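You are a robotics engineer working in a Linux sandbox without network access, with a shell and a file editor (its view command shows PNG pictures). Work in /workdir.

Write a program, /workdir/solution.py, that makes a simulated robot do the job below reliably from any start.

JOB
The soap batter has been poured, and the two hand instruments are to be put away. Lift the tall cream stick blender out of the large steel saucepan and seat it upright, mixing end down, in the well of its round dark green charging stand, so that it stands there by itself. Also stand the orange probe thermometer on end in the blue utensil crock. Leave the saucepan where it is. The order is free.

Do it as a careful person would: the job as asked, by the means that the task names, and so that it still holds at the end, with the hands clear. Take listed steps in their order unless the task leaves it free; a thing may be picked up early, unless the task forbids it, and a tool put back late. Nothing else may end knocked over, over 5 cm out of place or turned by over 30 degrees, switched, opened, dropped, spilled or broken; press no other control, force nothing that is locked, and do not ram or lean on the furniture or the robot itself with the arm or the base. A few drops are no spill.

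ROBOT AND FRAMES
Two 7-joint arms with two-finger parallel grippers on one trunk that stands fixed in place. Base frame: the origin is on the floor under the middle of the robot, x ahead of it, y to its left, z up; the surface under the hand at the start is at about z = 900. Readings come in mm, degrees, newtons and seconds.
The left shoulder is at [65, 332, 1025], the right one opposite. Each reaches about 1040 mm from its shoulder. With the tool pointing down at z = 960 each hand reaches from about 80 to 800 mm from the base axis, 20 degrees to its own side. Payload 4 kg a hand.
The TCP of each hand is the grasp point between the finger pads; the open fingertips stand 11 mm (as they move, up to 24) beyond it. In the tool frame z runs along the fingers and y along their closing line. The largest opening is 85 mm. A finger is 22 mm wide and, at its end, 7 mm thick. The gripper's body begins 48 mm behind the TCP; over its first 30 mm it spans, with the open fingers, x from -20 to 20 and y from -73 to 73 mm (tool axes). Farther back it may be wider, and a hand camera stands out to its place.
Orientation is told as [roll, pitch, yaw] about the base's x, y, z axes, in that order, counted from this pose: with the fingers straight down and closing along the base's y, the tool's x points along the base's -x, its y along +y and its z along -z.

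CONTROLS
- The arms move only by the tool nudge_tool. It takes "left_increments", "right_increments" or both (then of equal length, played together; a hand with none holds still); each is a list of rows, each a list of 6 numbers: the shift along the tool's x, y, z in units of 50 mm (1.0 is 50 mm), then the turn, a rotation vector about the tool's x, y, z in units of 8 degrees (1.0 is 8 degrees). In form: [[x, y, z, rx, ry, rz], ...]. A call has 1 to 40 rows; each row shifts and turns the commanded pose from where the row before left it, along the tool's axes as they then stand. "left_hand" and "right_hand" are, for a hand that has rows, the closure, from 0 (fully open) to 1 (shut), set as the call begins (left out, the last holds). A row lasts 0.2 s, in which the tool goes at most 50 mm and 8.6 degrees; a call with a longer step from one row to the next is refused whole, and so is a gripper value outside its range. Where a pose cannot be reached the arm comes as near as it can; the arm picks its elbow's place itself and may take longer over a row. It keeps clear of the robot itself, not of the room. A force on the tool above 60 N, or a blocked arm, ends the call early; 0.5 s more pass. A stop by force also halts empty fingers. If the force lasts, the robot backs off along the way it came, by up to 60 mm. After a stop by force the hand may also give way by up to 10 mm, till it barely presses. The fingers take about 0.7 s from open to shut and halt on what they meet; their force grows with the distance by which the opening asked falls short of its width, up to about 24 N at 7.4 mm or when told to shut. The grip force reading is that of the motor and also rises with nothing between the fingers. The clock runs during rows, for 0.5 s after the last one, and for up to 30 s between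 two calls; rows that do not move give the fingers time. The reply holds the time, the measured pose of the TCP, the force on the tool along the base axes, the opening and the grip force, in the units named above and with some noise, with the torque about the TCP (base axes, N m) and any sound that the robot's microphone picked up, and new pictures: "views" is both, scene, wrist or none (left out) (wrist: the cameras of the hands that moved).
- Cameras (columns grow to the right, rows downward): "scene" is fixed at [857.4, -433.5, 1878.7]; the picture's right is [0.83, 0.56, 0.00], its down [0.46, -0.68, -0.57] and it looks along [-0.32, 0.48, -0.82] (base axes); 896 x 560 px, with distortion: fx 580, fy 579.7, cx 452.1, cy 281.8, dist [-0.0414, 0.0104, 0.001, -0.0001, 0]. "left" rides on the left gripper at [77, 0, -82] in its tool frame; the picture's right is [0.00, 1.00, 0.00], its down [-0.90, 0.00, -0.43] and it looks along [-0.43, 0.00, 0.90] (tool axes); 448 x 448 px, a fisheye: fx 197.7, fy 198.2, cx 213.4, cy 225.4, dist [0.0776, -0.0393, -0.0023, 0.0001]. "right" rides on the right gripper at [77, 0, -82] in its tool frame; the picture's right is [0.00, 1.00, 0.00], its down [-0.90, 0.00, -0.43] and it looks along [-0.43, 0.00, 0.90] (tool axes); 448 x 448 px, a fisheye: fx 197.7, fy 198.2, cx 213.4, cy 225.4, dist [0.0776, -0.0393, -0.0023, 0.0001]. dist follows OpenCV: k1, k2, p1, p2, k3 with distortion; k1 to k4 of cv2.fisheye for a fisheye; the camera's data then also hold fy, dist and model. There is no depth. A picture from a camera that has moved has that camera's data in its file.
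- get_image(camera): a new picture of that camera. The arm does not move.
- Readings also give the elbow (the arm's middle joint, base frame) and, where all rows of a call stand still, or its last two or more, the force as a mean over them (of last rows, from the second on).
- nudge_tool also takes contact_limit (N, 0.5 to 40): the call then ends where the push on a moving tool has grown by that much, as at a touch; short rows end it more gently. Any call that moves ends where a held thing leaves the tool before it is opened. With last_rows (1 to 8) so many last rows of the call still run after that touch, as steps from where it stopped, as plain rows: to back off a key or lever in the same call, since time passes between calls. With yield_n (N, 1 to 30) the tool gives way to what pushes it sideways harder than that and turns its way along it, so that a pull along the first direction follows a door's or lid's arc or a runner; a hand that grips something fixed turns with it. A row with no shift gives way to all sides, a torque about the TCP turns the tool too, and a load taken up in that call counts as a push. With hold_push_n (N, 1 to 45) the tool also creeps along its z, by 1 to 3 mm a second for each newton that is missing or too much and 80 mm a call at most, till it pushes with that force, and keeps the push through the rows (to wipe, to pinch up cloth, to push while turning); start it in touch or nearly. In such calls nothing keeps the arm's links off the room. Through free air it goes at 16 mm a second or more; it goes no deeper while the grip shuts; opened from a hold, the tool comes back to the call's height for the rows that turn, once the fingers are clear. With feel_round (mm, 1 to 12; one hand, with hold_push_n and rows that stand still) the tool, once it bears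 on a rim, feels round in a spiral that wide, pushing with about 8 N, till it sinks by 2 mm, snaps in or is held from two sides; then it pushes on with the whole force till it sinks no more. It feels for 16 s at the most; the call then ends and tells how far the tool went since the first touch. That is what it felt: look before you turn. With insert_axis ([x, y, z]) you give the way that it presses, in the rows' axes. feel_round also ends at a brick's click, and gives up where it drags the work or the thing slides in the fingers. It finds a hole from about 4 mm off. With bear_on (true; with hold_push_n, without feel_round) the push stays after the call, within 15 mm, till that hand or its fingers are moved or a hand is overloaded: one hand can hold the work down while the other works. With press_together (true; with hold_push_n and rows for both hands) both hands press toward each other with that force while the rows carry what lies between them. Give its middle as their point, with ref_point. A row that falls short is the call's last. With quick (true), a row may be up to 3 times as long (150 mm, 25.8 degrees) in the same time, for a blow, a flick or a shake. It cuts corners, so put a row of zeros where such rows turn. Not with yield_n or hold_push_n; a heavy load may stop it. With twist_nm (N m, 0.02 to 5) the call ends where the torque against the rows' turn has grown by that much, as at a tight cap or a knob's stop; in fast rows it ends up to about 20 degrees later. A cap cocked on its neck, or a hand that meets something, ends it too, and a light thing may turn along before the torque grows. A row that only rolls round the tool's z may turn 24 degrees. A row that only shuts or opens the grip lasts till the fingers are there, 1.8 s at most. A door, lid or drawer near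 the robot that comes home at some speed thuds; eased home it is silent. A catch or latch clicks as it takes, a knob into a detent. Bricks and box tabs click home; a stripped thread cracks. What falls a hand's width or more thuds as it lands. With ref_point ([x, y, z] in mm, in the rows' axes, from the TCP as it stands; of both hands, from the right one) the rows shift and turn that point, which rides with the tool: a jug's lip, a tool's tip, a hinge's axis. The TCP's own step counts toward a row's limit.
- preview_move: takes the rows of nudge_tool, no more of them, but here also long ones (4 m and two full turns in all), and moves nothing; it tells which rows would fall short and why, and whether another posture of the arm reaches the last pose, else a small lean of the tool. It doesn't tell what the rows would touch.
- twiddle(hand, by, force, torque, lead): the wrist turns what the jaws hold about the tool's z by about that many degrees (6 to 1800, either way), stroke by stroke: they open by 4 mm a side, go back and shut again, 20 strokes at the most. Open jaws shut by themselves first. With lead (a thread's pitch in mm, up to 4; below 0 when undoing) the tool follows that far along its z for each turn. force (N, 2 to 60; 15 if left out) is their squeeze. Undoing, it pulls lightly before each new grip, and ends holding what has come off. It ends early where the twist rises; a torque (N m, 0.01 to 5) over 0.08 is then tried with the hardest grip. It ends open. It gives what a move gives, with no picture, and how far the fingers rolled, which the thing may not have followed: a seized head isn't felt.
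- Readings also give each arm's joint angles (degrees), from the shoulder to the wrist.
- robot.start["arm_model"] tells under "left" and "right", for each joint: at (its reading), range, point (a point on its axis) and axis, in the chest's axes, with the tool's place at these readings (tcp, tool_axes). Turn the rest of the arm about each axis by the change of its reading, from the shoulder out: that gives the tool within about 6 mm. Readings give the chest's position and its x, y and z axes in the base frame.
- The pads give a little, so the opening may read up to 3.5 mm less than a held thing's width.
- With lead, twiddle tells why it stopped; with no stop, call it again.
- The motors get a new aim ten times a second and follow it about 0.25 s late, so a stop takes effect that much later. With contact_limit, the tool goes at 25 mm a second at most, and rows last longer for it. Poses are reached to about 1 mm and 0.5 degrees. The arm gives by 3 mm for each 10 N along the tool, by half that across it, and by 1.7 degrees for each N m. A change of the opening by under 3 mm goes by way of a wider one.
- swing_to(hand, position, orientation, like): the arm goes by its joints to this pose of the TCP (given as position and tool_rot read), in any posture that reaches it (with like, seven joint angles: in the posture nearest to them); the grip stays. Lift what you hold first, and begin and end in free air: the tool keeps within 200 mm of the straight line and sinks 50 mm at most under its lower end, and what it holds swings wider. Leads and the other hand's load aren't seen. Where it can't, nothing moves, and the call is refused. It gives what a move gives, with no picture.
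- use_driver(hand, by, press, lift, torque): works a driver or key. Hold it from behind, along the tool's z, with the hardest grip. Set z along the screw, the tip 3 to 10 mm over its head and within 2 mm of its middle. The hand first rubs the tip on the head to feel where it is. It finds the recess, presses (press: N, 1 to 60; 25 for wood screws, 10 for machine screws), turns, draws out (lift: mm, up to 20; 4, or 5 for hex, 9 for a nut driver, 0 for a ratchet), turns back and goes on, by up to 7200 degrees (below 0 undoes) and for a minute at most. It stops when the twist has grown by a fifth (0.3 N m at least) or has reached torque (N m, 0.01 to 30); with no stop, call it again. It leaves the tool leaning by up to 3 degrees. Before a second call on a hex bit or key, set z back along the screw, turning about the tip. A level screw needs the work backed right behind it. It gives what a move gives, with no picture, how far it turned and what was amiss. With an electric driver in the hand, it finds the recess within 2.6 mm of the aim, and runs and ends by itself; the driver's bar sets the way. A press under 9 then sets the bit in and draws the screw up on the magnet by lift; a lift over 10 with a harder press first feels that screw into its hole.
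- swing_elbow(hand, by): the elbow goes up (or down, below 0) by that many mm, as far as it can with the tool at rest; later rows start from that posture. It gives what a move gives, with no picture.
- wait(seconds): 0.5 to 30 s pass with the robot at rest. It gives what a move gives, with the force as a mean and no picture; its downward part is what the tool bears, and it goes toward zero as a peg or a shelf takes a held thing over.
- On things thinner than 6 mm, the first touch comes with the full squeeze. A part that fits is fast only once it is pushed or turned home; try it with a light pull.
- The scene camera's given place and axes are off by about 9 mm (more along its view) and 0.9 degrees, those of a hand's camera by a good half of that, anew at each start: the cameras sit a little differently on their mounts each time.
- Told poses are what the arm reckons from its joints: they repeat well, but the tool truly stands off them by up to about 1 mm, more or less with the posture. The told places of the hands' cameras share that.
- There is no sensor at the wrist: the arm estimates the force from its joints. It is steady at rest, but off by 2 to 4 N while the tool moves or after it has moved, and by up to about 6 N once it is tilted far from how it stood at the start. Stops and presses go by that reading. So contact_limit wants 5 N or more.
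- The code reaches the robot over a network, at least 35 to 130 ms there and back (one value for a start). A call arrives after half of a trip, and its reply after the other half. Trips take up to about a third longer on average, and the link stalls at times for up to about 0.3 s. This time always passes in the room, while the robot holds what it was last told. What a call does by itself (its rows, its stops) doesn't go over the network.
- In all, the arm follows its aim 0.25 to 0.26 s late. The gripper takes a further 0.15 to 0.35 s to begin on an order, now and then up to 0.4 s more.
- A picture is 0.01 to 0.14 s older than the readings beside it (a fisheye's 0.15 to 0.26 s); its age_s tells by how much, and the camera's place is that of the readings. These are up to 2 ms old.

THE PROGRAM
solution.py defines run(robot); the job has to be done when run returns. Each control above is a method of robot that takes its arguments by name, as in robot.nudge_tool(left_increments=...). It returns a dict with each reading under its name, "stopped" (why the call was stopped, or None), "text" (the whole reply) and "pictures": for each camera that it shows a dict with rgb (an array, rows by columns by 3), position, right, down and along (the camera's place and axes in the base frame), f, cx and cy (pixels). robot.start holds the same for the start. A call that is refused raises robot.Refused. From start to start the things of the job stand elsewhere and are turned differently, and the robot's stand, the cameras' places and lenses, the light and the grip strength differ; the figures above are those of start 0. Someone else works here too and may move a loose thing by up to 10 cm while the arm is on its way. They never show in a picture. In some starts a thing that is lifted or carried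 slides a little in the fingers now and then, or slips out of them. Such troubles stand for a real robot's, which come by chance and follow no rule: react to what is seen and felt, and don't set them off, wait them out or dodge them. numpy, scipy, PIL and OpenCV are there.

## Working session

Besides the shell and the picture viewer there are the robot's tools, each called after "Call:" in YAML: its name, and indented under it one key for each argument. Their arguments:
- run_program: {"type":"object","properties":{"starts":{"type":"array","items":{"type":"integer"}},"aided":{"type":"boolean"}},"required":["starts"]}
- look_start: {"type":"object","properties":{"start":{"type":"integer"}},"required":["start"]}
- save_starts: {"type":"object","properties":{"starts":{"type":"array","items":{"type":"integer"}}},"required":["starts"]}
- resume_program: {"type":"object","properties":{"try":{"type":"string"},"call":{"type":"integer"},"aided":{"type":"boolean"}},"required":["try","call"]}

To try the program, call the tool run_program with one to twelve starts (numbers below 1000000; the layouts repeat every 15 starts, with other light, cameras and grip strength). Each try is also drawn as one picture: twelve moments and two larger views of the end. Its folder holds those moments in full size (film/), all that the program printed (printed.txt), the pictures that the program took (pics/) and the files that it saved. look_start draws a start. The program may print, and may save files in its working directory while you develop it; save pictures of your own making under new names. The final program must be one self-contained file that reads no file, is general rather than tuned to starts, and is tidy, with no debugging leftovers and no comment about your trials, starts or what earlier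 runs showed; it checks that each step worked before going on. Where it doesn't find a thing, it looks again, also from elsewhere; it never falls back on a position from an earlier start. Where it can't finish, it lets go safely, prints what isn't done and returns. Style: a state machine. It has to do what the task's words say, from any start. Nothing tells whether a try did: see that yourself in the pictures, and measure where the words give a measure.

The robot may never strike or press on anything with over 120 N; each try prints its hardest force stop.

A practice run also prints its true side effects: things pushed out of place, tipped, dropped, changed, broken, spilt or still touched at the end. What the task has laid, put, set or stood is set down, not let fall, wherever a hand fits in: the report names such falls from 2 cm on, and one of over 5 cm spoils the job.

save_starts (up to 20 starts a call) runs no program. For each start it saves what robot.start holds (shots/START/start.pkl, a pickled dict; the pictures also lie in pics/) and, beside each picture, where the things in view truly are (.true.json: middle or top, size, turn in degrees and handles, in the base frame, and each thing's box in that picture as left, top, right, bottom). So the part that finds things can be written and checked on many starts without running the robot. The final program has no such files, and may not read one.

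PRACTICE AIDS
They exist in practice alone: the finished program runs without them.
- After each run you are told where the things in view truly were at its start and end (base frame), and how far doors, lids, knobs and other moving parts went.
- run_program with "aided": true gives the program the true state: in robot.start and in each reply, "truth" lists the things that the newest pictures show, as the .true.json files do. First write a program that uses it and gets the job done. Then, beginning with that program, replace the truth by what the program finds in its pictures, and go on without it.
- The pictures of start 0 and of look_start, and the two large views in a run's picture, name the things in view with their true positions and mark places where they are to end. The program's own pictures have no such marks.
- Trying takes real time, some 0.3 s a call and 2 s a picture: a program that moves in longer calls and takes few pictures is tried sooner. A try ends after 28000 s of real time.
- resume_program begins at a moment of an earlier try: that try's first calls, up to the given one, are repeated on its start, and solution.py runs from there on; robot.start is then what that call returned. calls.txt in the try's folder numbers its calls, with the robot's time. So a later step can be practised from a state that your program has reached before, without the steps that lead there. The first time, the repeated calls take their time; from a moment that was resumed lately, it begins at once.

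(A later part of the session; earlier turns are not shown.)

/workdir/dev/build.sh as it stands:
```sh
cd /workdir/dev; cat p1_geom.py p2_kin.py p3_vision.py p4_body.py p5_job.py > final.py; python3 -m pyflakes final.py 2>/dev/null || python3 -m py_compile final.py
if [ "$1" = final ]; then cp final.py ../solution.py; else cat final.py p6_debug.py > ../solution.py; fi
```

Call:
run_program:
  starts: [12,8,10]
  aided: true

```text
start 12: the program ran to its end; ended at 199 s after 139 calls; force stops 0; side effects: none; picture: runs/026_start12/film.png
truly, at the start (base frame, mm): cordless stick blender middle [840.0, 206.0, 1085.0], turned 23.0 degrees; blender's charging stand middle [725.0, -257.0, 920.0], turned -90.0 degrees; probe thermometer middle [524.0, -253.0, 909.0], turned -175.0 degrees; utensil crock middle [478.0, -142.0, 980.0], turned -169.0 degrees; saucepan of soap batter middle [771.0, 187.0, 963.0], turned 23.0 degrees; thermometer's on/off key middle [436.0, -261.0, 917.0], slid to -0.0 (shut 0.0, open 2.0)
truly, at the end (base frame, mm): cordless stick blender middle [723.0, -257.0, 1092.0], turned -9.0 degrees; blender's charging stand middle [725.0, -257.0, 920.0], turned -90.0 degrees; probe thermometer middle [485.0, -103.0, 1016.0], turned 64.0 degrees; utensil crock middle [478.0, -142.0, 980.0], turned -169.0 degrees; saucepan of soap batter middle [771.0, 187.0, 963.0], turned 23.0 degrees; blender's run key middle [723.0, -257.0, 1272.0], slid to -0.0 (shut 0.0, open 2.0); thermometer's on/off key middle [486.0, -107.0, 1105.0], slid to -0.0 (shut 0.0, open 2.0); blender's charging stand cord middle [786.0, -358.0, 938.0]
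truly, parts that move: thermometer's on/off key slides from 0 (shut) to 2 (open) mm: -0 at the start, -0 to -0 on the way, -0 at the end; blender's run key slides from 0 (shut) to 2 (open) mm: -0 at the start, -0 to -0 on the way, -0 at the end

start 8: the program ran to its end; ended at 211 s after 150 calls; force stops 0; side effects: none; picture: runs/026_start8/film.png
truly, at the start (base frame, mm): cordless stick blender middle [848.0, 286.0, 1085.0], turned 17.0 degrees; blender's charging stand middle [725.0, -157.0, 920.0], turned -90.0 degrees; probe thermometer middle [463.0, -299.0, 909.0], turned 81.0 degrees; utensil crock middle [552.0, -79.0, 980.0], turned 19.0 degrees; saucepan of soap batter middle [777.0, 275.0, 963.0], turned 17.0 degrees; thermometer's on/off key middle [477.0, -211.0, 917.0], slid to -0.0 (shut 0.0, open 2.0)
truly, at the end (base frame, mm): cordless stick blender middle [723.0, -160.0, 1092.0], turned -10.0 degrees; blender's charging stand middle [725.0, -157.0, 920.0], turned -90.0 degrees; probe thermometer middle [546.0, -118.0, 1016.0], turned -98.0 degrees; utensil crock middle [552.0, -79.0, 980.0], turned 19.0 degrees; saucepan of soap batter middle [777.0, 275.0, 963.0], turned 17.0 degrees; blender's run key middle [723.0, -160.0, 1272.0], slid to -0.0 (shut 0.0, open 2.0); thermometer's on/off key middle [544.0, -131.0, 1104.0], slid to -0.0 (shut 0.0, open 2.0); blender's charging stand cord middle [786.0, -258.0, 938.0]; blender's charging stand plug middle [879.0, -310.0, 921.0], turned -90.0 degrees
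truly, parts that move: thermometer's on/off key slides from 0 (shut) to 2 (open) mm: -0 at the start, -0 to -0 on the way, -0 at the end; blender's run key slides from 0 (shut) to 2 (open) mm: -0 at the start, -0 to -0 on the way, -0 at the end
lift_blender: the blender has left the fingers

start 10: the program ran to its end; ended at 227 s after 153 calls; force stops 0; side effects: none; picture: runs/026_start10/film.png
truly, at the start (base frame, mm): cordless stick blender middle [762.0, 359.0, 1085.0], turned -30.0 degrees; blender's charging stand middle [675.0, -57.0, 920.0], turned -90.0 degrees; probe thermometer middle [476.0, -72.0, 909.0], turned 136.0 degrees; utensil crock middle [574.0, 109.0, 980.0], turned 20.0 degrees; saucepan of soap batter middle [706.0, 403.0, 963.0], turned -30.0 degrees; thermometer's on/off key middle [412.0, -10.0, 917.0], slid to -0.0 (shut 0.0, open 2.0)
truly, at the end (base frame, mm): cordless stick blender middle [677.0, -57.0, 1092.0], turned -61.0 degrees; blender's charging stand middle [675.0, -57.0, 920.0], turned -90.0 degrees; probe thermometer middle [580.0, 148.0, 1016.0], turned 67.0 degrees; utensil crock middle [574.0, 109.0, 980.0], turned 20.0 degrees; saucepan of soap batter middle [706.0, 403.0, 963.0], turned -30.0 degrees; blender's run key middle [677.0, -57.0, 1272.0], slid to -0.0 (shut 0.0, open 2.0); thermometer's on/off key middle [581.0, 145.0, 1105.0], slid to -0.0 (shut 0.0, open 2.0); blender's charging stand cord middle [736.0, -158.0, 938.0]; blender's charging stand plug middle [829.0, -210.0, 921.0], turned -90.0 degrees
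truly, parts that move: thermometer's on/off key slides from 0 (shut) to 2 (open) mm: -0 at the start, -0 to -0 on the way, -0 at the end; blender's run key slides from 0 (shut) to 2 (open) mm: -0 at the start, -0 to -0 on the way, -0 at the end
lift_blender: the blender has left the fingers
```

```bash
cd /workdir/runs; for s in 12 8 10; do echo "== $s"; cut -c1-130 026_start$s/trace.txt | cut -d'|' -f1 | head -60; done
```

```text
== 12
0 take_stock  
      look 1 stE[4 2 0] crE[4 0 0] blE[ 5 -3  1] thE[5 2 0] 
1 free_thermometer  
      look 22 stE[ 4 -1  0] crE[ 5 -3 -1] blE[ 7 -3  0] thE[ 5 -1  0] 
35 take_stock right (140, 1)
      look 36 stE[ 3 -2  0] crE[ 4 -3 -1] blE[ 6 -3  0] thE[1 0 0] 
36 reach_thermometer right (140, 1)
36 free_thermometer right (140, 1)
      look 49 stE[ 2 -1 -1] crE[ 3 -3 -1] blE[ 5 -2  0] thE[2 0 0] 
64 take_stock right (140, 1)
      look 65 stE[ 2 -1 -1] crE[ 3 -3 -1] blE[ 5 -2  0] thE[ 2  0 -1] 
65 reach_thermometer right (140, 1)
78 grip_thermometer right (20, 1, 0)
      look 79 stE[ 2 -1  0] crE[-2 -1  0] blE[ 5 -2  0] thE[ 0  0 -1] 
      look 84 stE[ 2 -2  0] crE[ 1 -2  0] blE[ 5 -2  1] thE[ 0  0 -1] 
      look 88 stE[ 2 -2  0] crE[ 2 -2  0] blE[ 5 -2  1] thE[ 0  0 -1] 
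92 lift_thermometer right (20, 1, 0)
      look 98 stE[ 2 -2  0] crE[ 1 -2 -1] blE[ 5 -2  1] thE[0 0 0] 
98 carry_thermometer right (20, 1, 0)
109 stand_thermometer right (80, 3.0)
      look 110 stE[ 1 -2  0] crE[ 1 -2 -1] blE[ 3 -1  1] thE[1 0 1] 
      look 116 stE[ 1 -2  0] crE[ 1 -2 -1] blE[ 2 -1  2] thE[2 0 1] 
      look 122 stE[ 1 -1  1] crE[ 1 -1  0] blE[ 2 -1  2] thE[ 1 -3  4] 
      touch True [-0.1  0.5 17.4]
127 release right (80, 3.0)
131 take_stock right (80, 3.0)
      look 132 stE[ 1 -1  1] crE[ 1 -1  0] blE[2 0 2] thE[ -20  183 -100] 
132 reach_blender right 
151 grip_blender left 
      look 152 stE[ 0 -2  1] crE[ 1 -2  0] blE[ 2 -2  1] 
      look 156 stE[ 0 -2  1] crE[ 1 -2  0] blE[ 2 -2  1] 
      look 160 stE[ 0 -2  1] crE[ 1 -2  0] blE[ 1 -2  1] 
164 lift_blender left 
      look 168 stE[ 0 -2  1] crE[ 1 -2  0] blE[1 0 0] 
168 carry_blender left 
178 seat_blender left 
      look 180 stE[ 0 -2  1] crE[ 1 -1  0] blE[ 1 -1  1] 
      look 186 stE[ 0 -2  1] crE[ 1 -1  0] blE[ 1 -1  1] 
      touch True [-1.2  0.3  7.6]
      look 192 stE[ 0 -2  1] crE[ 1 -1  0] blE[ 1 -1  1] 
192 release left 
198 take_stock left 
      look 199 stE[ 0 -2  1] crE[ 1 -1  0] blE[ 1 -1  1] 
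== 8
0 take_stock  
      look 1 stE[3 1 0] crE[3 1 0] blE[ 0  2 -2] thE[ 4 -2  0] 
1 free_thermometer  
      look 28 stE[-2  1  0] crE[0 1 0] blE[-3  3 -4] thE[-1  0  0] 
44 take_stock right (80, 1)
      look 45 stE[-2  1  0] crE[0 0 0] blE[-4  3 -5] thE[0 1 0] 
45 reach_thermometer right (80, 1)
56 grip_thermometer right (20, 1, 0)
      look 57 stE[-2  0  0] crE[0 0 0] blE[-3  2 -4] thE[0 0 0] 
      look 62 stE[-2  0  0] crE[0 0 0] blE[-2  2 -5] thE[0 0 0] 
      look 66 stE[-2  0  0] crE[ 0 -1  0] blE[-2  1 -4] thE[0 0 0] 
71 lift_thermometer right (20, 1, 0)
      look 74 stE[-1 -1  0] crE[ 1 -1  0] blE[-2  1 -4] thE[0 0 0] 
74 carry_thermometer right (20, 1, 0)
85 stand_thermometer right (80, -3.0)
      look 86 stE[-1 -1  0] crE[ 0 -1  1] blE[-1 -2  0] thE[-1 -3 -2] 
      look 92 stE[-1  0  1] crE[ 0 -1  1] blE[-1 -2  1] thE[-1 -1 -1] 
      look 99 stE[-1  0  1] crE[ 0 -1  1] blE[-1 -1  0] thE[ 0 -1  0] 
      touch True [-0.6 -0.6 10.9]
104 release right (80, -3.0)
109 take_stock right (80, -3.0)
      look 110 stE[-1 -1  1] crE[ 0 -1  1] blE[-1 -2  0] thE[  50  552 -100] 
110 reach_blender right 
128 grip_blender left 
      look 130 stE[-1 -1  1] crE[ 0 -1  1] blE[-1 -1  0] 
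      look 134 stE[-1 -1  1] crE[ 0 -1  1] blE[-1 -1  0] 
      look 138 stE[-1 -1  1] crE[ 0 -1  1] blE[-1 -1  0] 
142 lift_blender left 
146 recover left 
152 take_stock left 
      look 154 stE[-1 -1  1] crE[ 0 -2  1] blE[-1 -2  0] 
154 reach_blender left 
161 grip_blender left 
      look 162 stE[-1 -1  1] crE[ 0 -2  1] blE[-1 -2  0] 
      look 167 stE[-1 -1  1] crE[ 0 -2  1] blE[-1 -2  0] 
      look 171 stE[-1 -1  1] crE[ 0 -1  1] blE[-1 -2  0] 
176 lift_blender left 
      look 180 stE[ 0 -1  1] crE[ 0 -1  1] blE[-1 -1 -1] 
180 carry_blender left 
189 seat_blender left 
      look 190 stE[ 0 -1  1] crE[ 0 -1  1] blE[-1  0  0] 
      look 196 stE[ 0 -1  1] crE[ 0 -1  1] blE[-1 -1  0] 
      touch True [-1.1 -1.1  7.4]
      look 202 stE[ 0 -1  1] crE[ 0 -1  1] blE[0 0 0] 
202 release left 
210 take_stock left 
      look 211 stE[ 0 -1  1] crE[ 0 -1  1] blE[0 0 1] 
== 10
0 take_stock  
      look 1 stE[-3  3  0] crE[-5  2  0] blE[-12   7  -6] thE[-1  4 -1] 
1 free_thermometer  
      look 33 stE[-2  0  0] crE[-3 -2  0] blE[-10   4  -7] thE[0 0 0] 
50 take_stock right (110, 1)
      look 51 stE[-2 -1  0] crE[-2 -2  0] blE[-8  3 -7] thE[ 0  0 -1] 
51 reach_thermometer right (110, 1)
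69 grip_thermometer right (30, 1, 0)
      look 70 stE[-3 -1  0] crE[-3 -2  0] blE[-8  3 -7] thE[0 0 0] 
      look 75 stE[-3 -1  0] crE[-3 -2  0] blE[-8  3 -7] thE[-1  0  0] 
      look 79 stE[-3 -1  0] crE[-3 -2  0] blE[-8  2 -7] thE[-1  0 -1] 
83 lift_thermometer right (30, 1, 0)
      look 89 stE[-3 -1  0] crE[-3 -2  0] blE[-8  2 -6] thE[ 0 -1  0] 
89 carry_thermometer right (30, 1, 0)
99 stand_thermometer right (80, 3.0)
      look 100 stE[-2 -1  0] crE[-2 -1  0] blE[-5  1 -3] thE[-1 -1 -1] 
      look 106 stE[-1 -1  0] crE[-2 -1  1] blE[-3 -1  0] thE[-2 -2  0] 
      look 113 stE[-2 -1  0] crE[-2 -1  1] blE[-2 -1  0] thE[-1 -2 -1] 
      touch True [-0.4 -0.7 11.3]
118 release right (80, 3.0)
122 take_stock right (80, 3.0)
      look 124 stE[-2 -1  0] crE[-2 -1  0] blE[-2 -1  0] thE[-155  161 -107] 
124 reach_blender right 
143 grip_blender left 
      look 144 stE[-1 -1  0] crE[-2 -1  1] blE[-2 -1  1] 
      look 148 stE[-1 -1  0] crE[-1 -1  1] blE[-2 -1  1] 
      look 152 stE[-1 -1  0] crE[-1 -1  1] blE[-2 -1  1] 
156 lift_blender left 
160 recover left 
167 take_stock left 
      look 168 stE[-1 -1  0] crE[-1 -2  1] blE[-2  0 -1] 
168 reach_blender left 
180 grip_blender left 
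      look 181 stE[-1 -1  0] crE[-1 -1  1] blE[-2 -1  0] 
      look 186 stE[-1 -1  0] crE[-1 -1  1] blE[-2 -1  0] 
      look 189 stE[-1 -1  0] crE[-1 -1  1] blE[-2 -1  0] 
194 lift_blender left 
      look 198 stE[-1 -1  0] crE[-1 -1  1] blE[ 0 -2  2] 
198 carry_blender left 
207 seat_blender left 
      look 208 stE[-1 -1  0] crE[-1 -1  1] blE[-1 -1  0] 
      look 214 stE[-1 -1  0] crE[-1 -1  1] blE[ 0 -2  0] 
      touch True [ 0.7 -0.1  8.5]
      look 221 stE[-1 -1  0] crE[-1 -1  1] blE[-1  0  0] 
221 release left 
226 take_stock left 
      look 227 stE[-1 -1  0] crE[-1  0  1] blE[-1 -1  1] 
```

View /workdir/runs/026_start8/film.png

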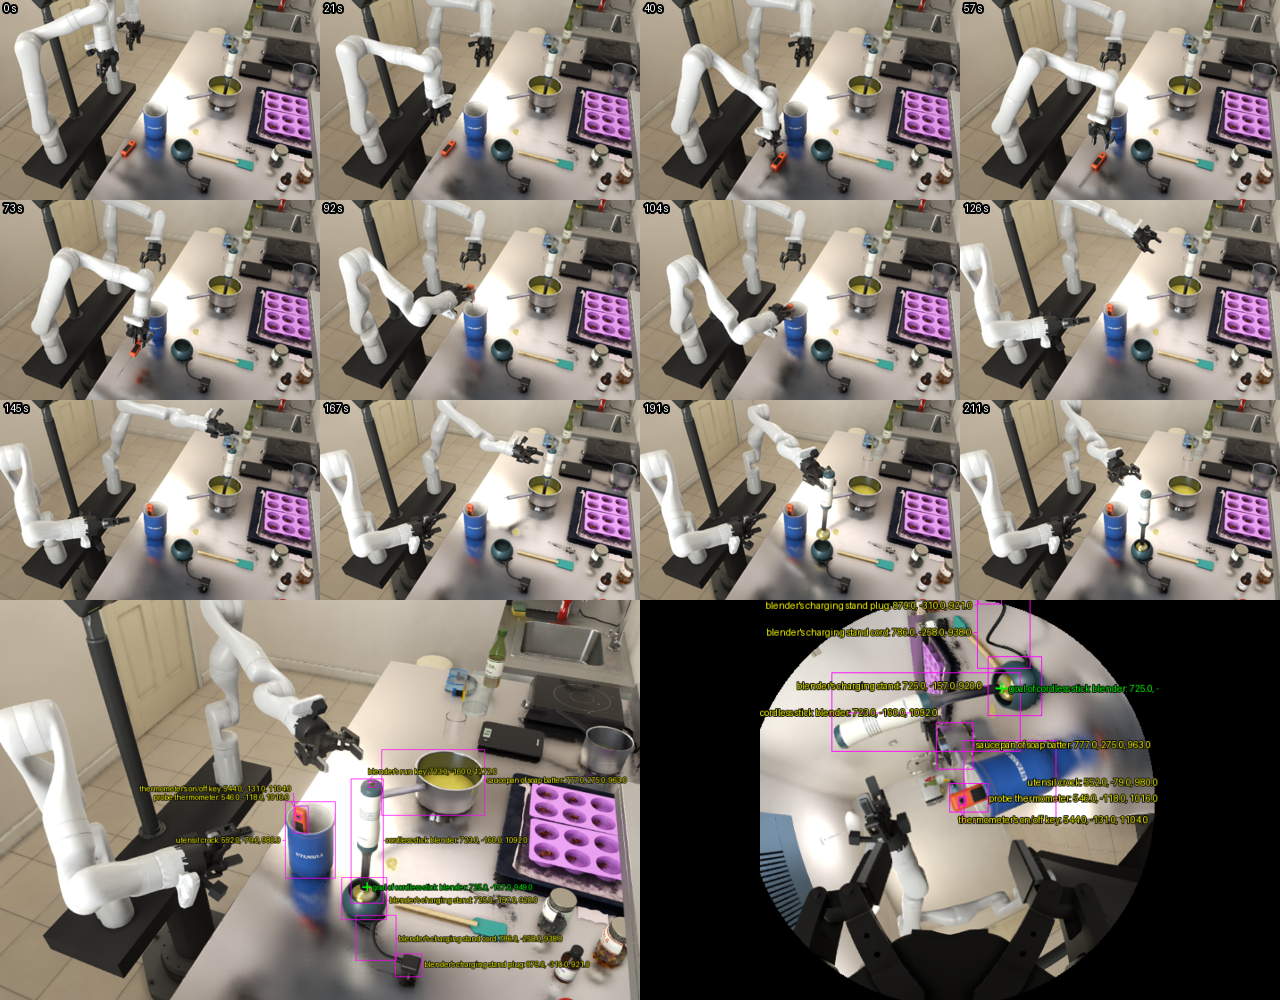

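```bash
cd /workdir/dev; sh build.sh final; cp final.py final_v3.py; awk 'length > 120' ../solution.py; wc -l ../solution.py; grep -n "open(\|truth\|pickle" ../solution.py
```

```text
1540 ../solution.py
```

Call:
run_program:
  starts: [3008,4005,4006,4007,4008,4009,4010,4011,4012,4013,4014,4015]

```text
start 3008: the program ran to its end; ended at 150 s after 105 calls; force stops 0; side effects: none; picture: runs/027_start3008/film.png
truly, at the start (base frame, mm): cordless stick blender middle [848.0, 286.0, 1085.0], turned 17.0 degrees; blender's charging stand middle [725.0, -157.0, 920.0], turned -90.0 degrees; probe thermometer middle [463.0, -299.0, 909.0], turned 81.0 degrees; utensil crock middle [552.0, -79.0, 980.0], turned 19.0 degrees; saucepan of soap batter middle [777.0, 275.0, 963.0], turned 17.0 degrees; thermometer's on/off key middle [477.0, -211.0, 917.0], slid to -0.0 (shut 0.0, open 2.0)
truly, at the end (base frame, mm): cordless stick blender middle [726.0, -158.0, 1092.0], turned -46.0 degrees; blender's charging stand middle [725.0, -157.0, 920.0], turned -90.0 degrees; probe thermometer middle [545.0, -119.0, 1016.0], turned -82.0 degrees; utensil crock middle [552.0, -79.0, 980.0], turned 19.0 degrees; saucepan of soap batter middle [777.0, 275.0, 963.0], turned 17.0 degrees; blender's run key middle [726.0, -158.0, 1272.0], slid to -0.0 (shut 0.0, open 2.0); thermometer's on/off key middle [544.0, -130.0, 1105.0], slid to -0.0 (shut 0.0, open 2.0); blender's charging stand cord middle [786.0, -258.0, 938.0]; spatula with a wooden handle middle [935.0, -135.0, 906.0], turned -178.0 degrees; blender's charging stand plug middle [879.0, -310.0, 921.0], turned -90.0 degrees
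truly, parts that move: thermometer's on/off key slides from 0 (shut) to 2 (open) mm: -0 at the start, -0 to -0 on the way, -0 at the end; blender's run key slides from 0 (shut) to 2 (open) mm: -0 at the start, -0 to -0 on the way, -0 at the end; kitchen scale tare button slides from 0 (shut) to 2 (open) mm: -0 at the start, -0 to -0 on the way, -0 at the end

start 4005: the program ran to its end; ended at 151 s after 108 calls; force stops 0; side effects: none; picture: runs/027_start4005/film.png
truly, at the start (base frame, mm): cordless stick blender middle [812.0, 372.0, 1085.0], turned -7.0 degrees; blender's charging stand middle [675.0, -57.0, 920.0], turned -90.0 degrees; probe thermometer middle [486.0, -283.0, 909.0], turned -2.0 degrees; utensil crock middle [461.0, 102.0, 980.0], turned 175.0 degrees; saucepan of soap batter middle [743.0, 391.0, 963.0], turned -7.0 degrees
truly, at the end (base frame, mm): cordless stick blender middle [672.0, -57.0, 1092.0], turned -42.0 degrees; blender's charging stand middle [675.0, -57.0, 920.0], turned -90.0 degrees; probe thermometer middle [467.0, 64.0, 1016.0], turned -82.0 degrees; utensil crock middle [461.0, 102.0, 980.0], turned 175.0 degrees; saucepan of soap batter middle [743.0, 391.0, 963.0], turned -7.0 degrees; blender's run key middle [672.0, -57.0, 1272.0], slid to -0.0 (shut 0.0, open 2.0); blender's charging stand cord middle [736.0, -158.0, 938.0]; blender's charging stand plug middle [829.0, -210.0, 921.0], turned -90.0 degrees
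truly, parts that move: blender's run key slides from 0 (shut) to 2 (open) mm: -0 at the start, -0 to -0 on the way, -0 at the end; thermometer's on/off key slides from 0 (shut) to 2 (open) mm: -0 at the start, -0 to -0 on the way, -0 at the end

start 4006: the program ran to its end; ended at 143 s after 104 calls; force stops 0; side effects: none; picture: runs/027_start4006/film.png
truly, at the start (base frame, mm): cordless stick blender middle [800.0, 285.0, 1085.0], turned -51.0 degrees; blender's charging stand middle [775.0, -107.0, 920.0], turned -90.0 degrees; probe thermometer middle [633.0, -284.0, 909.0], turned -40.0 degrees; utensil crock middle [549.0, -7.0, 980.0], turned -127.0 degrees; saucepan of soap batter middle [764.0, 346.0, 963.0], turned -51.0 degrees
truly, at the end (base frame, mm): cordless stick blender middle [777.0, -110.0, 1092.0], turned -78.0 degrees; blender's charging stand middle [775.0, -107.0, 920.0], turned -90.0 degrees; probe thermometer middle [542.0, -45.0, 1016.0], turned -94.0 degrees; utensil crock middle [549.0, -7.0, 980.0], turned -127.0 degrees; saucepan of soap batter middle [764.0, 346.0, 963.0], turned -51.0 degrees; blender's run key middle [777.0, -110.0, 1272.0], slid to -0.0 (shut 0.0, open 2.0); thermometer's on/off key middle [540.0, -59.0, 1104.0], slid to -0.0 (shut 0.0, open 2.0); blender's charging stand cord middle [836.0, -208.0, 938.0]; blender's charging stand plug middle [929.0, -260.0, 921.0], turned -90.0 degrees
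truly, parts that move: blender's run key slides from 0 (shut) to 2 (open) mm: -0 at the start, -0 to -0 on the way, -0 at the end; thermometer's on/off key slides from 0 (shut) to 2 (open) mm: -0 at the start, -0 to -0 on the way, -0 at the end

start 4007: the program ran to its end; ended at 437 s after 308 calls; force stops 0; side effects: none; picture: runs/027_start4007/film.png
truly, at the start (base frame, mm): cordless stick blender middle [728.0, 321.0, 1085.0], turned 21.0 degrees; blender's charging stand middle [675.0, -157.0, 920.0], turned -90.0 degrees; probe thermometer middle [471.0, -434.0, 909.0], turned 108.0 degrees; utensil crock middle [694.0, -7.0, 980.0], turned -172.0 degrees; saucepan of soap batter middle [658.0, 305.0, 963.0], turned 21.0 degrees; thermometer's on/off key middle [444.0, -349.0, 917.0], slid to -0.0 (shut 0.0, open 2.0)
truly, at the end (base frame, mm): cordless stick blender middle [675.0, -159.0, 1092.0], turned -12.0 degrees; blender's charging stand middle [675.0, -157.0, 920.0], turned -90.0 degrees; probe thermometer middle [725.0, -18.0, 1016.0], turned -26.0 degrees; utensil crock middle [694.0, -7.0, 980.0], turned -172.0 degrees; saucepan of soap batter middle [658.0, 305.0, 963.0], turned 21.0 degrees; blender's run key middle [675.0, -159.0, 1272.0], slid to -0.0 (shut 0.0, open 2.0); blender's charging stand cord middle [736.0, -258.0, 938.0]; blender's charging stand plug middle [829.0, -310.0, 921.0], turned -90.0 degrees
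truly, parts that move: thermometer's on/off key slides from 0 (shut) to 2 (open) mm: -0 at the start, -0 to -0 on the way, -0 at the end; blender's run key slides from 0 (shut) to 2 (open) mm: -0 at the start, -0 to -0 on the way, -0 at the end; kitchen scale tare button slides from 0 (shut) to 2 (open) mm: -0 at the start, -0 to -0 on the way, -0 at the end
lift_thermometer: the thermometer has left the fingers
grip_thermometer: the thermometer is not seen where it lay
lift_thermometer: the thermometer has left the fingers
grip_thermometer: the thermometer is not seen where it lay
lift_blender: the blender has slid 70 mm down in the fingers
lift_blender: the blender has slid 48 mm down in the fingers
lift_blender: the blender has slid 47 mm down in the fingers

start 4008: the program ran to its end; ended at 153 s after 106 calls; force stops 0; side effects: none; picture: runs/027_start4008/film.png
truly, at the start (base frame, mm): cordless stick blender middle [693.0, 325.0, 1085.0], turned -74.0 degrees; blender's charging stand middle [675.0, -107.0, 920.0], turned -90.0 degrees; probe thermometer middle [423.0, -175.0, 909.0], turned -65.0 degrees; utensil crock middle [640.0, 39.0, 980.0], turned -73.0 degrees; saucepan of soap batter middle [684.0, 396.0, 963.0], turned -74.0 degrees; thermometer's on/off key middle [461.0, -255.0, 917.0], slid to -0.0 (shut 0.0, open 2.0)
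truly, at the end (base frame, mm): cordless stick blender middle [678.0, -108.0, 1093.0], turned -71.0 degrees; blender's charging stand middle [675.0, -107.0, 920.0], turned -90.0 degrees; probe thermometer middle [679.0, 37.0, 1016.0], turned 5.0 degrees; utensil crock middle [640.0, 39.0, 980.0], turned -73.0 degrees; saucepan of soap batter middle [684.0, 396.0, 963.0], turned -74.0 degrees; blender's run key middle [679.0, -108.0, 1272.0], slid to -0.0 (shut 0.0, open 2.0); blender's charging stand cord middle [736.0, -208.0, 938.0]; blender's charging stand plug middle [829.0, -260.0, 921.0], turned -90.0 degrees; whisk middle [950.0, -415.0, 927.0], turned 0.0 degrees; ladle middle [910.0, -530.0, 944.0], turned 0.0 degrees
truly, parts that move: thermometer's on/off key slides from 0 (shut) to 2 (open) mm: -0 at the start, -0 to -0 on the way, -0 at the end; blender's run key slides from 0 (shut) to 2 (open) mm: -0 at the start, -0 to -0 on the way, -0 at the end

start 4009: the program ran to its end; ended at 190 s after 126 calls; force stops 0; side effects: none; picture: runs/027_start4009/film.png
truly, at the start (base frame, mm): cordless stick blender middle [773.0, 337.0, 1085.0], turned -76.0 degrees; blender's charging stand middle [675.0, -57.0, 920.0], turned -90.0 degrees; probe thermometer middle [470.0, 125.0, 909.0], turned -40.0 degrees; utensil crock middle [743.0, 103.0, 980.0], turned 151.0 degrees; saucepan of soap batter middle [766.0, 408.0, 963.0], turned -76.0 degrees; thermometer's on/off key middle [538.0, 68.0, 917.0], slid to -0.0 (shut 0.0, open 2.0)
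truly, at the end (base frame, mm): cordless stick blender middle [675.0, -60.0, 1092.0], turned -109.0 degrees; blender's charging stand middle [675.0, -57.0, 920.0], turned -90.0 degrees; probe thermometer middle [712.0, 78.0, 1016.0], turned -152.0 degrees; utensil crock middle [743.0, 103.0, 980.0], turned 151.0 degrees; saucepan of soap batter middle [766.0, 408.0, 963.0], turned -76.0 degrees; blender's run key middle [675.0, -60.0, 1272.0], slid to -0.0 (shut 0.0, open 2.0); blender's charging stand cord middle [736.0, -158.0, 938.0]; blender's charging stand plug middle [829.0, -210.0, 921.0], turned -90.0 degrees
truly, parts that move: thermometer's on/off key slides from 0 (shut) to 2 (open) mm: -0 at the start, -0 to -0 on the way, -0 at the end; blender's run key slides from 0 (shut) to 2 (open) mm: -0 at the start, -0 to -0 on the way, -0 at the end
grip_thermometer: the thermometer is not seen where it lay

start 4010: the program ran to its end; ended at 141 s after 104 calls; force stops 0; side effects: none; picture: runs/027_start4010/film.png
truly, at the start (base frame, mm): cordless stick blender middle [825.0, 265.0, 1085.0], turned -90.0 degrees; blender's charging stand middle [675.0, -107.0, 920.0], turned -90.0 degrees; probe thermometer middle [713.0, -316.0, 909.0], turned -112.0 degrees; utensil crock middle [513.0, 208.0, 980.0], turned -107.0 degrees; saucepan of soap batter middle [835.0, 335.0, 963.0], turned -90.0 degrees
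truly, at the end (base frame, mm): cordless stick blender middle [675.0, -108.0, 1092.0], turned -121.0 degrees; blender's charging stand middle [675.0, -107.0, 920.0], turned -90.0 degrees; probe thermometer middle [551.0, 208.0, 1016.0], turned -7.0 degrees; utensil crock middle [513.0, 208.0, 980.0], turned -107.0 degrees; saucepan of soap batter middle [835.0, 335.0, 963.0], turned -90.0 degrees; blender's run key middle [675.0, -108.0, 1272.0], slid to -0.0 (shut 0.0, open 2.0); blender's charging stand cord middle [736.0, -208.0, 938.0]; blender's charging stand plug middle [829.0, -260.0, 921.0], turned -90.0 degrees
truly, parts that move: blender's run key slides from 0 (shut) to 2 (open) mm: -0 at the start, -0 to -0 on the way, -0 at the end; thermometer's on/off key slides from 0 (shut) to 2 (open) mm: -0 at the start, -0 to -0 on the way, -0 at the end; kitchen scale tare button slides from 0 (shut) to 2 (open) mm: -0 at the start, -0 to -0 on the way, -0 at the end

start 4011: the program ran to its end; ended at 171 s after 123 calls; force stops 0; side effects: none; picture: runs/027_start4011/film.png
truly, at the start (base frame, mm): cordless stick blender middle [707.0, 360.0, 1085.0], turned -19.0 degrees; blender's charging stand middle [625.0, -107.0, 920.0], turned -90.0 degrees; probe thermometer middle [483.0, -160.0, 909.0], turned -85.0 degrees; utensil crock middle [633.0, 72.0, 980.0], turned 22.0 degrees; saucepan of soap batter middle [644.0, 393.0, 963.0], turned -19.0 degrees; thermometer's on/off key middle [491.0, -248.0, 917.0], slid to -0.0 (shut 0.0, open 2.0)
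truly, at the end (base frame, mm): cordless stick blender middle [625.0, -105.0, 1092.0], turned -59.0 degrees; blender's charging stand middle [625.0, -107.0, 920.0], turned -90.0 degrees; probe thermometer middle [671.0, 72.0, 1016.0], turned 6.0 degrees; utensil crock middle [633.0, 72.0, 980.0], turned 22.0 degrees; saucepan of soap batter middle [644.0, 393.0, 963.0], turned -19.0 degrees; blender's run key middle [625.0, -105.0, 1272.0], slid to -0.0 (shut 0.0, open 2.0); thermometer's on/off key middle [671.0, 73.0, 1105.0], slid to -0.0 (shut 0.0, open 2.0); blender's charging stand cord middle [686.0, -208.0, 938.0]; blender's charging stand plug middle [779.0, -260.0, 921.0], turned -90.0 degrees
truly, parts that move: thermometer's on/off key slides from 0 (shut) to 2 (open) mm: -0 at the start, -0 to -0 on the way, -0 at the end; blender's run key slides from 0 (shut) to 2 (open) mm: -0 at the start, -0 to -0 on the way, -0 at the end; kitchen scale tare button slides from 0 (shut) to 2 (open) mm: -0 at the start, -0 to -0 on the way, -0 at the end
grip_thermometer: the thermometer is not seen where it lay

start 4012: the program ran to its end; ended at 147 s after 105 calls; force stops 0; side effects: none; picture: runs/027_start4012/film.png
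truly, at the start (base frame, mm): cordless stick blender middle [825.0, 215.0, 1085.0], turned -90.0 degrees; blender's charging stand middle [675.0, -157.0, 920.0], turned -90.0 degrees; probe thermometer middle [544.0, -264.0, 909.0], turned 93.0 degrees; utensil crock middle [506.0, 101.0, 980.0], turned 166.0 degrees; saucepan of soap batter middle [835.0, 286.0, 963.0], turned -90.0 degrees; thermometer's on/off key middle [539.0, -175.0, 917.0], slid to -0.0 (shut 0.0, open 2.0)
truly, at the end (base frame, mm): cordless stick blender middle [676.0, -159.0, 1092.0], turned -120.0 degrees; blender's charging stand middle [675.0, -157.0, 920.0], turned -90.0 degrees; probe thermometer middle [500.0, 139.0, 1016.0], turned 102.0 degrees; utensil crock middle [506.0, 101.0, 980.0], turned 166.0 degrees; saucepan of soap batter middle [835.0, 286.0, 963.0], turned -90.0 degrees; blender's run key middle [676.0, -159.0, 1272.0], slid to -0.0 (shut 0.0, open 2.0); thermometer's on/off key middle [499.0, 139.0, 1105.0], slid to -0.0 (shut 0.0, open 2.0); blender's charging stand cord middle [736.0, -258.0, 938.0]; blender's charging stand plug middle [829.0, -310.0, 921.0], turned -90.0 degrees
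truly, parts that move: thermometer's on/off key slides from 0 (shut) to 2 (open) mm: -0 at the start, -0 to -0 on the way, -0 at the end; blender's run key slides from 0 (shut) to 2 (open) mm: -0 at the start, -0 to -0 on the way, -0 at the end

start 4013: the program ran to its end; ended at 297 s after 224 calls; force stops 0; side effects: none; picture: runs/027_start4013/film.png
truly, at the start (base frame, mm): cordless stick blender middle [848.0, 286.0, 1085.0], turned 17.0 degrees; blender's charging stand middle [725.0, -157.0, 920.0], turned -90.0 degrees; probe thermometer middle [463.0, -299.0, 909.0], turned 81.0 degrees; utensil crock middle [552.0, -79.0, 980.0], turned 19.0 degrees; saucepan of soap batter middle [777.0, 275.0, 963.0], turned 17.0 degrees; thermometer's on/off key middle [477.0, -211.0, 917.0], slid to -0.0 (shut 0.0, open 2.0)
truly, at the end (base frame, mm): cordless stick blender middle [725.0, -157.0, 1092.0], turned -58.0 degrees; blender's charging stand middle [725.0, -157.0, 920.0], turned -90.0 degrees; probe thermometer middle [515.0, -67.0, 1016.0], turned 137.0 degrees; utensil crock middle [552.0, -79.0, 980.0], turned 19.0 degrees; saucepan of soap batter middle [777.0, 275.0, 963.0], turned 17.0 degrees; blender's run key middle [725.0, -157.0, 1272.0], slid to -0.0 (shut 0.0, open 2.0); blender's charging stand cord middle [786.0, -258.0, 938.0]; spatula with a wooden handle middle [935.0, -135.0, 906.0], turned -178.0 degrees; blender's charging stand plug middle [879.0, -310.0, 921.0], turned -90.0 degrees
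truly, parts that move: thermometer's on/off key slides from 0 (shut) to 2 (open) mm: -0 at the start, -0 to -0 on the way, -0 at the end; blender's run key slides from 0 (shut) to 2 (open) mm: -0 at the start, -0 to -0 on the way, -0 at the end; kitchen scale tare button slides from 0 (shut) to 2 (open) mm: -0 at the start, -0 to -0 on the way, -0 at the end
grip_thermometer: the thermometer is not seen where it lay
carry_blender: the left hand did not get to its goal (stopped in row 26 (left hand): the held thing left the tool; the commanded pose is now the measured one)
lift_blender: the blender has slid 55 mm down in the fingers
lift_blender: the blender has slid 98 mm down in the fingers

start 4014: the program ran to its end; ended at 156 s after 105 calls; force stops 0; side effects: none; picture: runs/027_start4014/film.png
truly, at the start (base frame, mm): cordless stick blender middle [798.0, 253.0, 1085.0], turned -90.0 degrees; blender's charging stand middle [725.0, -107.0, 920.0], turned -90.0 degrees; probe thermometer middle [679.0, -360.0, 909.0], turned 160.0 degrees; utensil crock middle [515.0, 279.0, 980.0], turned -1.0 degrees; saucepan of soap batter middle [809.0, 324.0, 963.0], turned -90.0 degrees
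truly, at the end (base frame, mm): cordless stick blender middle [724.0, -108.0, 1092.0], turned -87.0 degrees; blender's charging stand middle [725.0, -107.0, 920.0], turned -90.0 degrees; probe thermometer middle [522.0, 241.0, 1016.0], turned -71.0 degrees; utensil crock middle [515.0, 279.0, 980.0], turned -1.0 degrees; saucepan of soap batter middle [809.0, 324.0, 963.0], turned -90.0 degrees; blender's run key middle [724.0, -108.0, 1272.0], slid to -0.0 (shut 0.0, open 2.0); blender's charging stand cord middle [786.0, -208.0, 938.0]; blender's charging stand plug middle [879.0, -260.0, 921.0], turned -90.0 degrees
truly, parts that move: blender's run key slides from 0 (shut) to 2 (open) mm: -0 at the start, -0 to -0 on the way, -0 at the end; thermometer's on/off key slides from 0 (shut) to 2 (open) mm: -0 at the start, -0 to -0 on the way, -0 at the end

start 4015: the program ran to its end; ended at 160 s after 125 calls; force stops 0; side effects: none; picture: runs/027_start4015/film.png
truly, at the start (base frame, mm): cordless stick blender middle [762.0, 359.0, 1085.0], turned -30.0 degrees; blender's charging stand middle [675.0, -57.0, 920.0], turned -90.0 degrees; probe thermometer middle [476.0, -72.0, 909.0], turned 136.0 degrees; utensil crock middle [574.0, 109.0, 980.0], turned 20.0 degrees; saucepan of soap batter middle [706.0, 403.0, 963.0], turned -30.0 degrees
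truly, at the end (base frame, mm): cordless stick blender middle [675.0, -60.0, 1092.0], turned -19.0 degrees; blender's charging stand middle [675.0, -57.0, 920.0], turned -90.0 degrees; probe thermometer middle [603.0, 134.0, 1016.0], turned 40.0 degrees; utensil crock middle [574.0, 109.0, 980.0], turned 20.0 degrees; saucepan of soap batter middle [706.0, 403.0, 963.0], turned -30.0 degrees; blender's run key middle [675.0, -60.0, 1272.0], slid to -0.0 (shut 0.0, open 2.0); thermometer's on/off key middle [603.0, 134.0, 1105.0], slid to -0.0 (shut 0.0, open 2.0); blender's charging stand cord middle [736.0, -158.0, 938.0]; blender's charging stand plug middle [829.0, -210.0, 921.0], turned -90.0 degrees; whisk middle [950.0, -365.0, 927.0], turned 0.0 degrees; ladle middle [910.0, -480.0, 944.0], turned 0.0 degrees
truly, parts that move: blender's run key slides from 0 (shut) to 2 (open) mm: -0 at the start, -0 to -0 on the way, -0 at the end; thermometer's on/off key slides from 0 (shut) to 2 (open) mm: -0 at the start, -0 to -0 on the way, -0 at the end
grip_thermometer: the thermometer is not seen where it lay
```

View /workdir/runs/027_start4013/film.png

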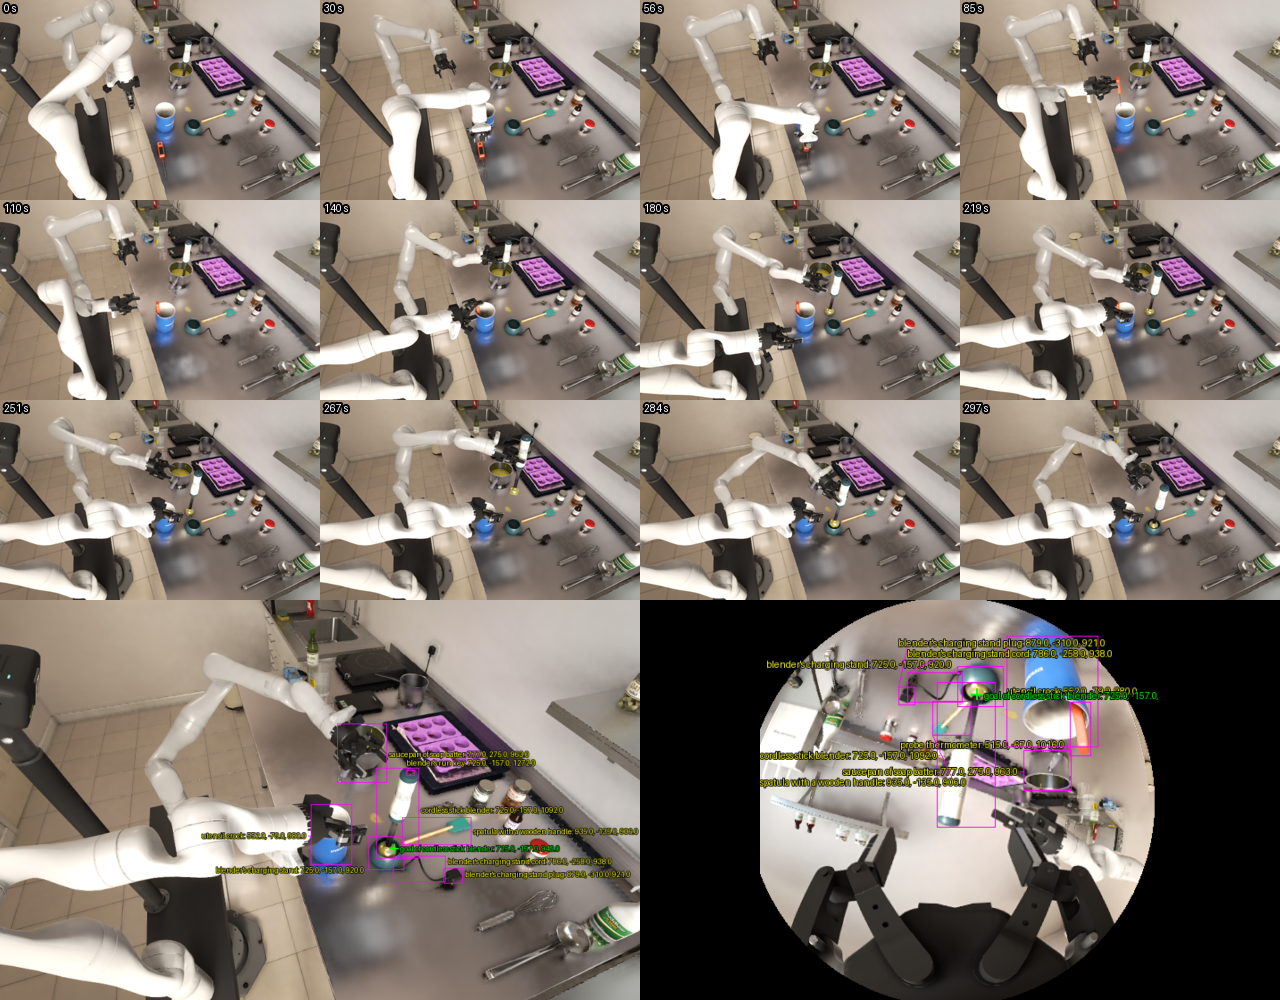

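View /workdir/runs/027_start4007/film.png

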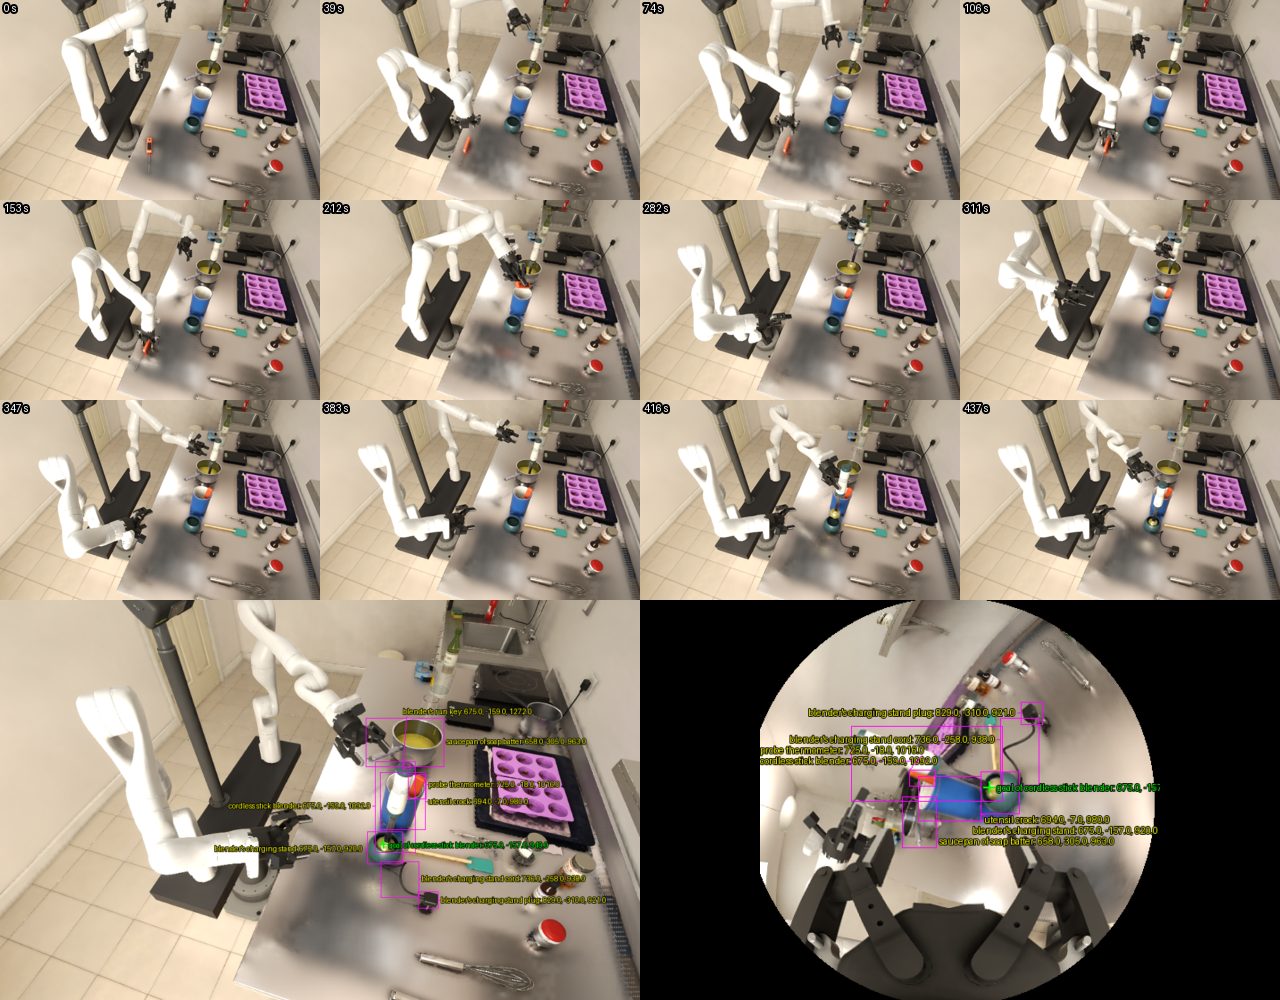

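```bash
cd /workdir; cmp solution.py dev/final_v3.py && cmp solution.py runs/027_start4013/solution.py && echo same; grep -n "#" solution.py | cut -c1-150
```

```text
same
17:# Sizes in mm.
24:PAN_REACH, HANDLE_REACH = 135.0, 290.0  # from the blender that stands in it
28:# The thermometer's frame lies in the middle of its case, x toward the probe, z out of its display.
29:# Those of the round things lie in the middle of their feet, z up. Balls (x, y, z, radius) cover them.
37:# ---------------------------------------------------------------- geometry
146:# ---------------------------------------------------------------- arms and the room they need
267:# ---------------------------------------------------------------- pictures
359:# ---------------------------------------------------------------- how the things look
361:# An edge is a row: its point, its direction, the way out of the paint, the paint; all in the thing's frame.
362:# A patch is a row: its point, a paint, and a weight that is below 0 where the paint must not be.
443:# A shape is one way in which a thing may rest, with the height of its frame over the counter. Its first patch is
444:# its key. A round one turns the x of its patches toward the camera; a blank one looks the same from both ends.
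468:# ---------------------------------------------------------------- finding a thing in one picture
470:# A fitted pose, the further step that the picture alone asks for, that step's covariance, the share of edges met.
472:MIRRORED = 7.0  # edges lower than this run into their own image in the counter
551:# ---------------------------------------------------------------- what is known
554:CREEP = (2, 0.2, 2, 0.1, 1.5, 0.1)  # how a held thing may shift between two looks, in the tool's axes
586:        self.handled = {}  # for each thing that a hand has held, the way its x last pointed
713:# ---------------------------------------------------------------- moving
715:CLUTTER = (0.0, 0.0, 5000.0, COUNTER + 65)  # a post for the small things that lie about
716:HANDLES = (5300.0, 0.0, 5000.0, COUNTER + 130)  # and one for jars and handles, to keep over where possible
901:# ---------------------------------------------------------------- choosing poses
903:# A pose for a hand and the arm's posture there; style tells how the grip that follows is made.
910:LOW_GRIP, HIGH_GRIP = 243.0, 290.0  # the low one leaves the blender more room to slide, the high one clears more
911:LOADED_REACH = 885.0  # level distance from the shoulder beyond which the blender's weight may overtax it
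912:OVER_THE_FINGERS = np.array([-0.1, 0.0, 1.0])  # the middle of a hand camera's free view, in tool axes
1094:# ---------------------------------------------------------------- the job
1116:        self.ahead = []  # postures that the working arm is going to need
1131:    # What the states share
1251:    # States that find out where the job stands
1332:    # States for the thermometer
1445:    # States for the blender
```

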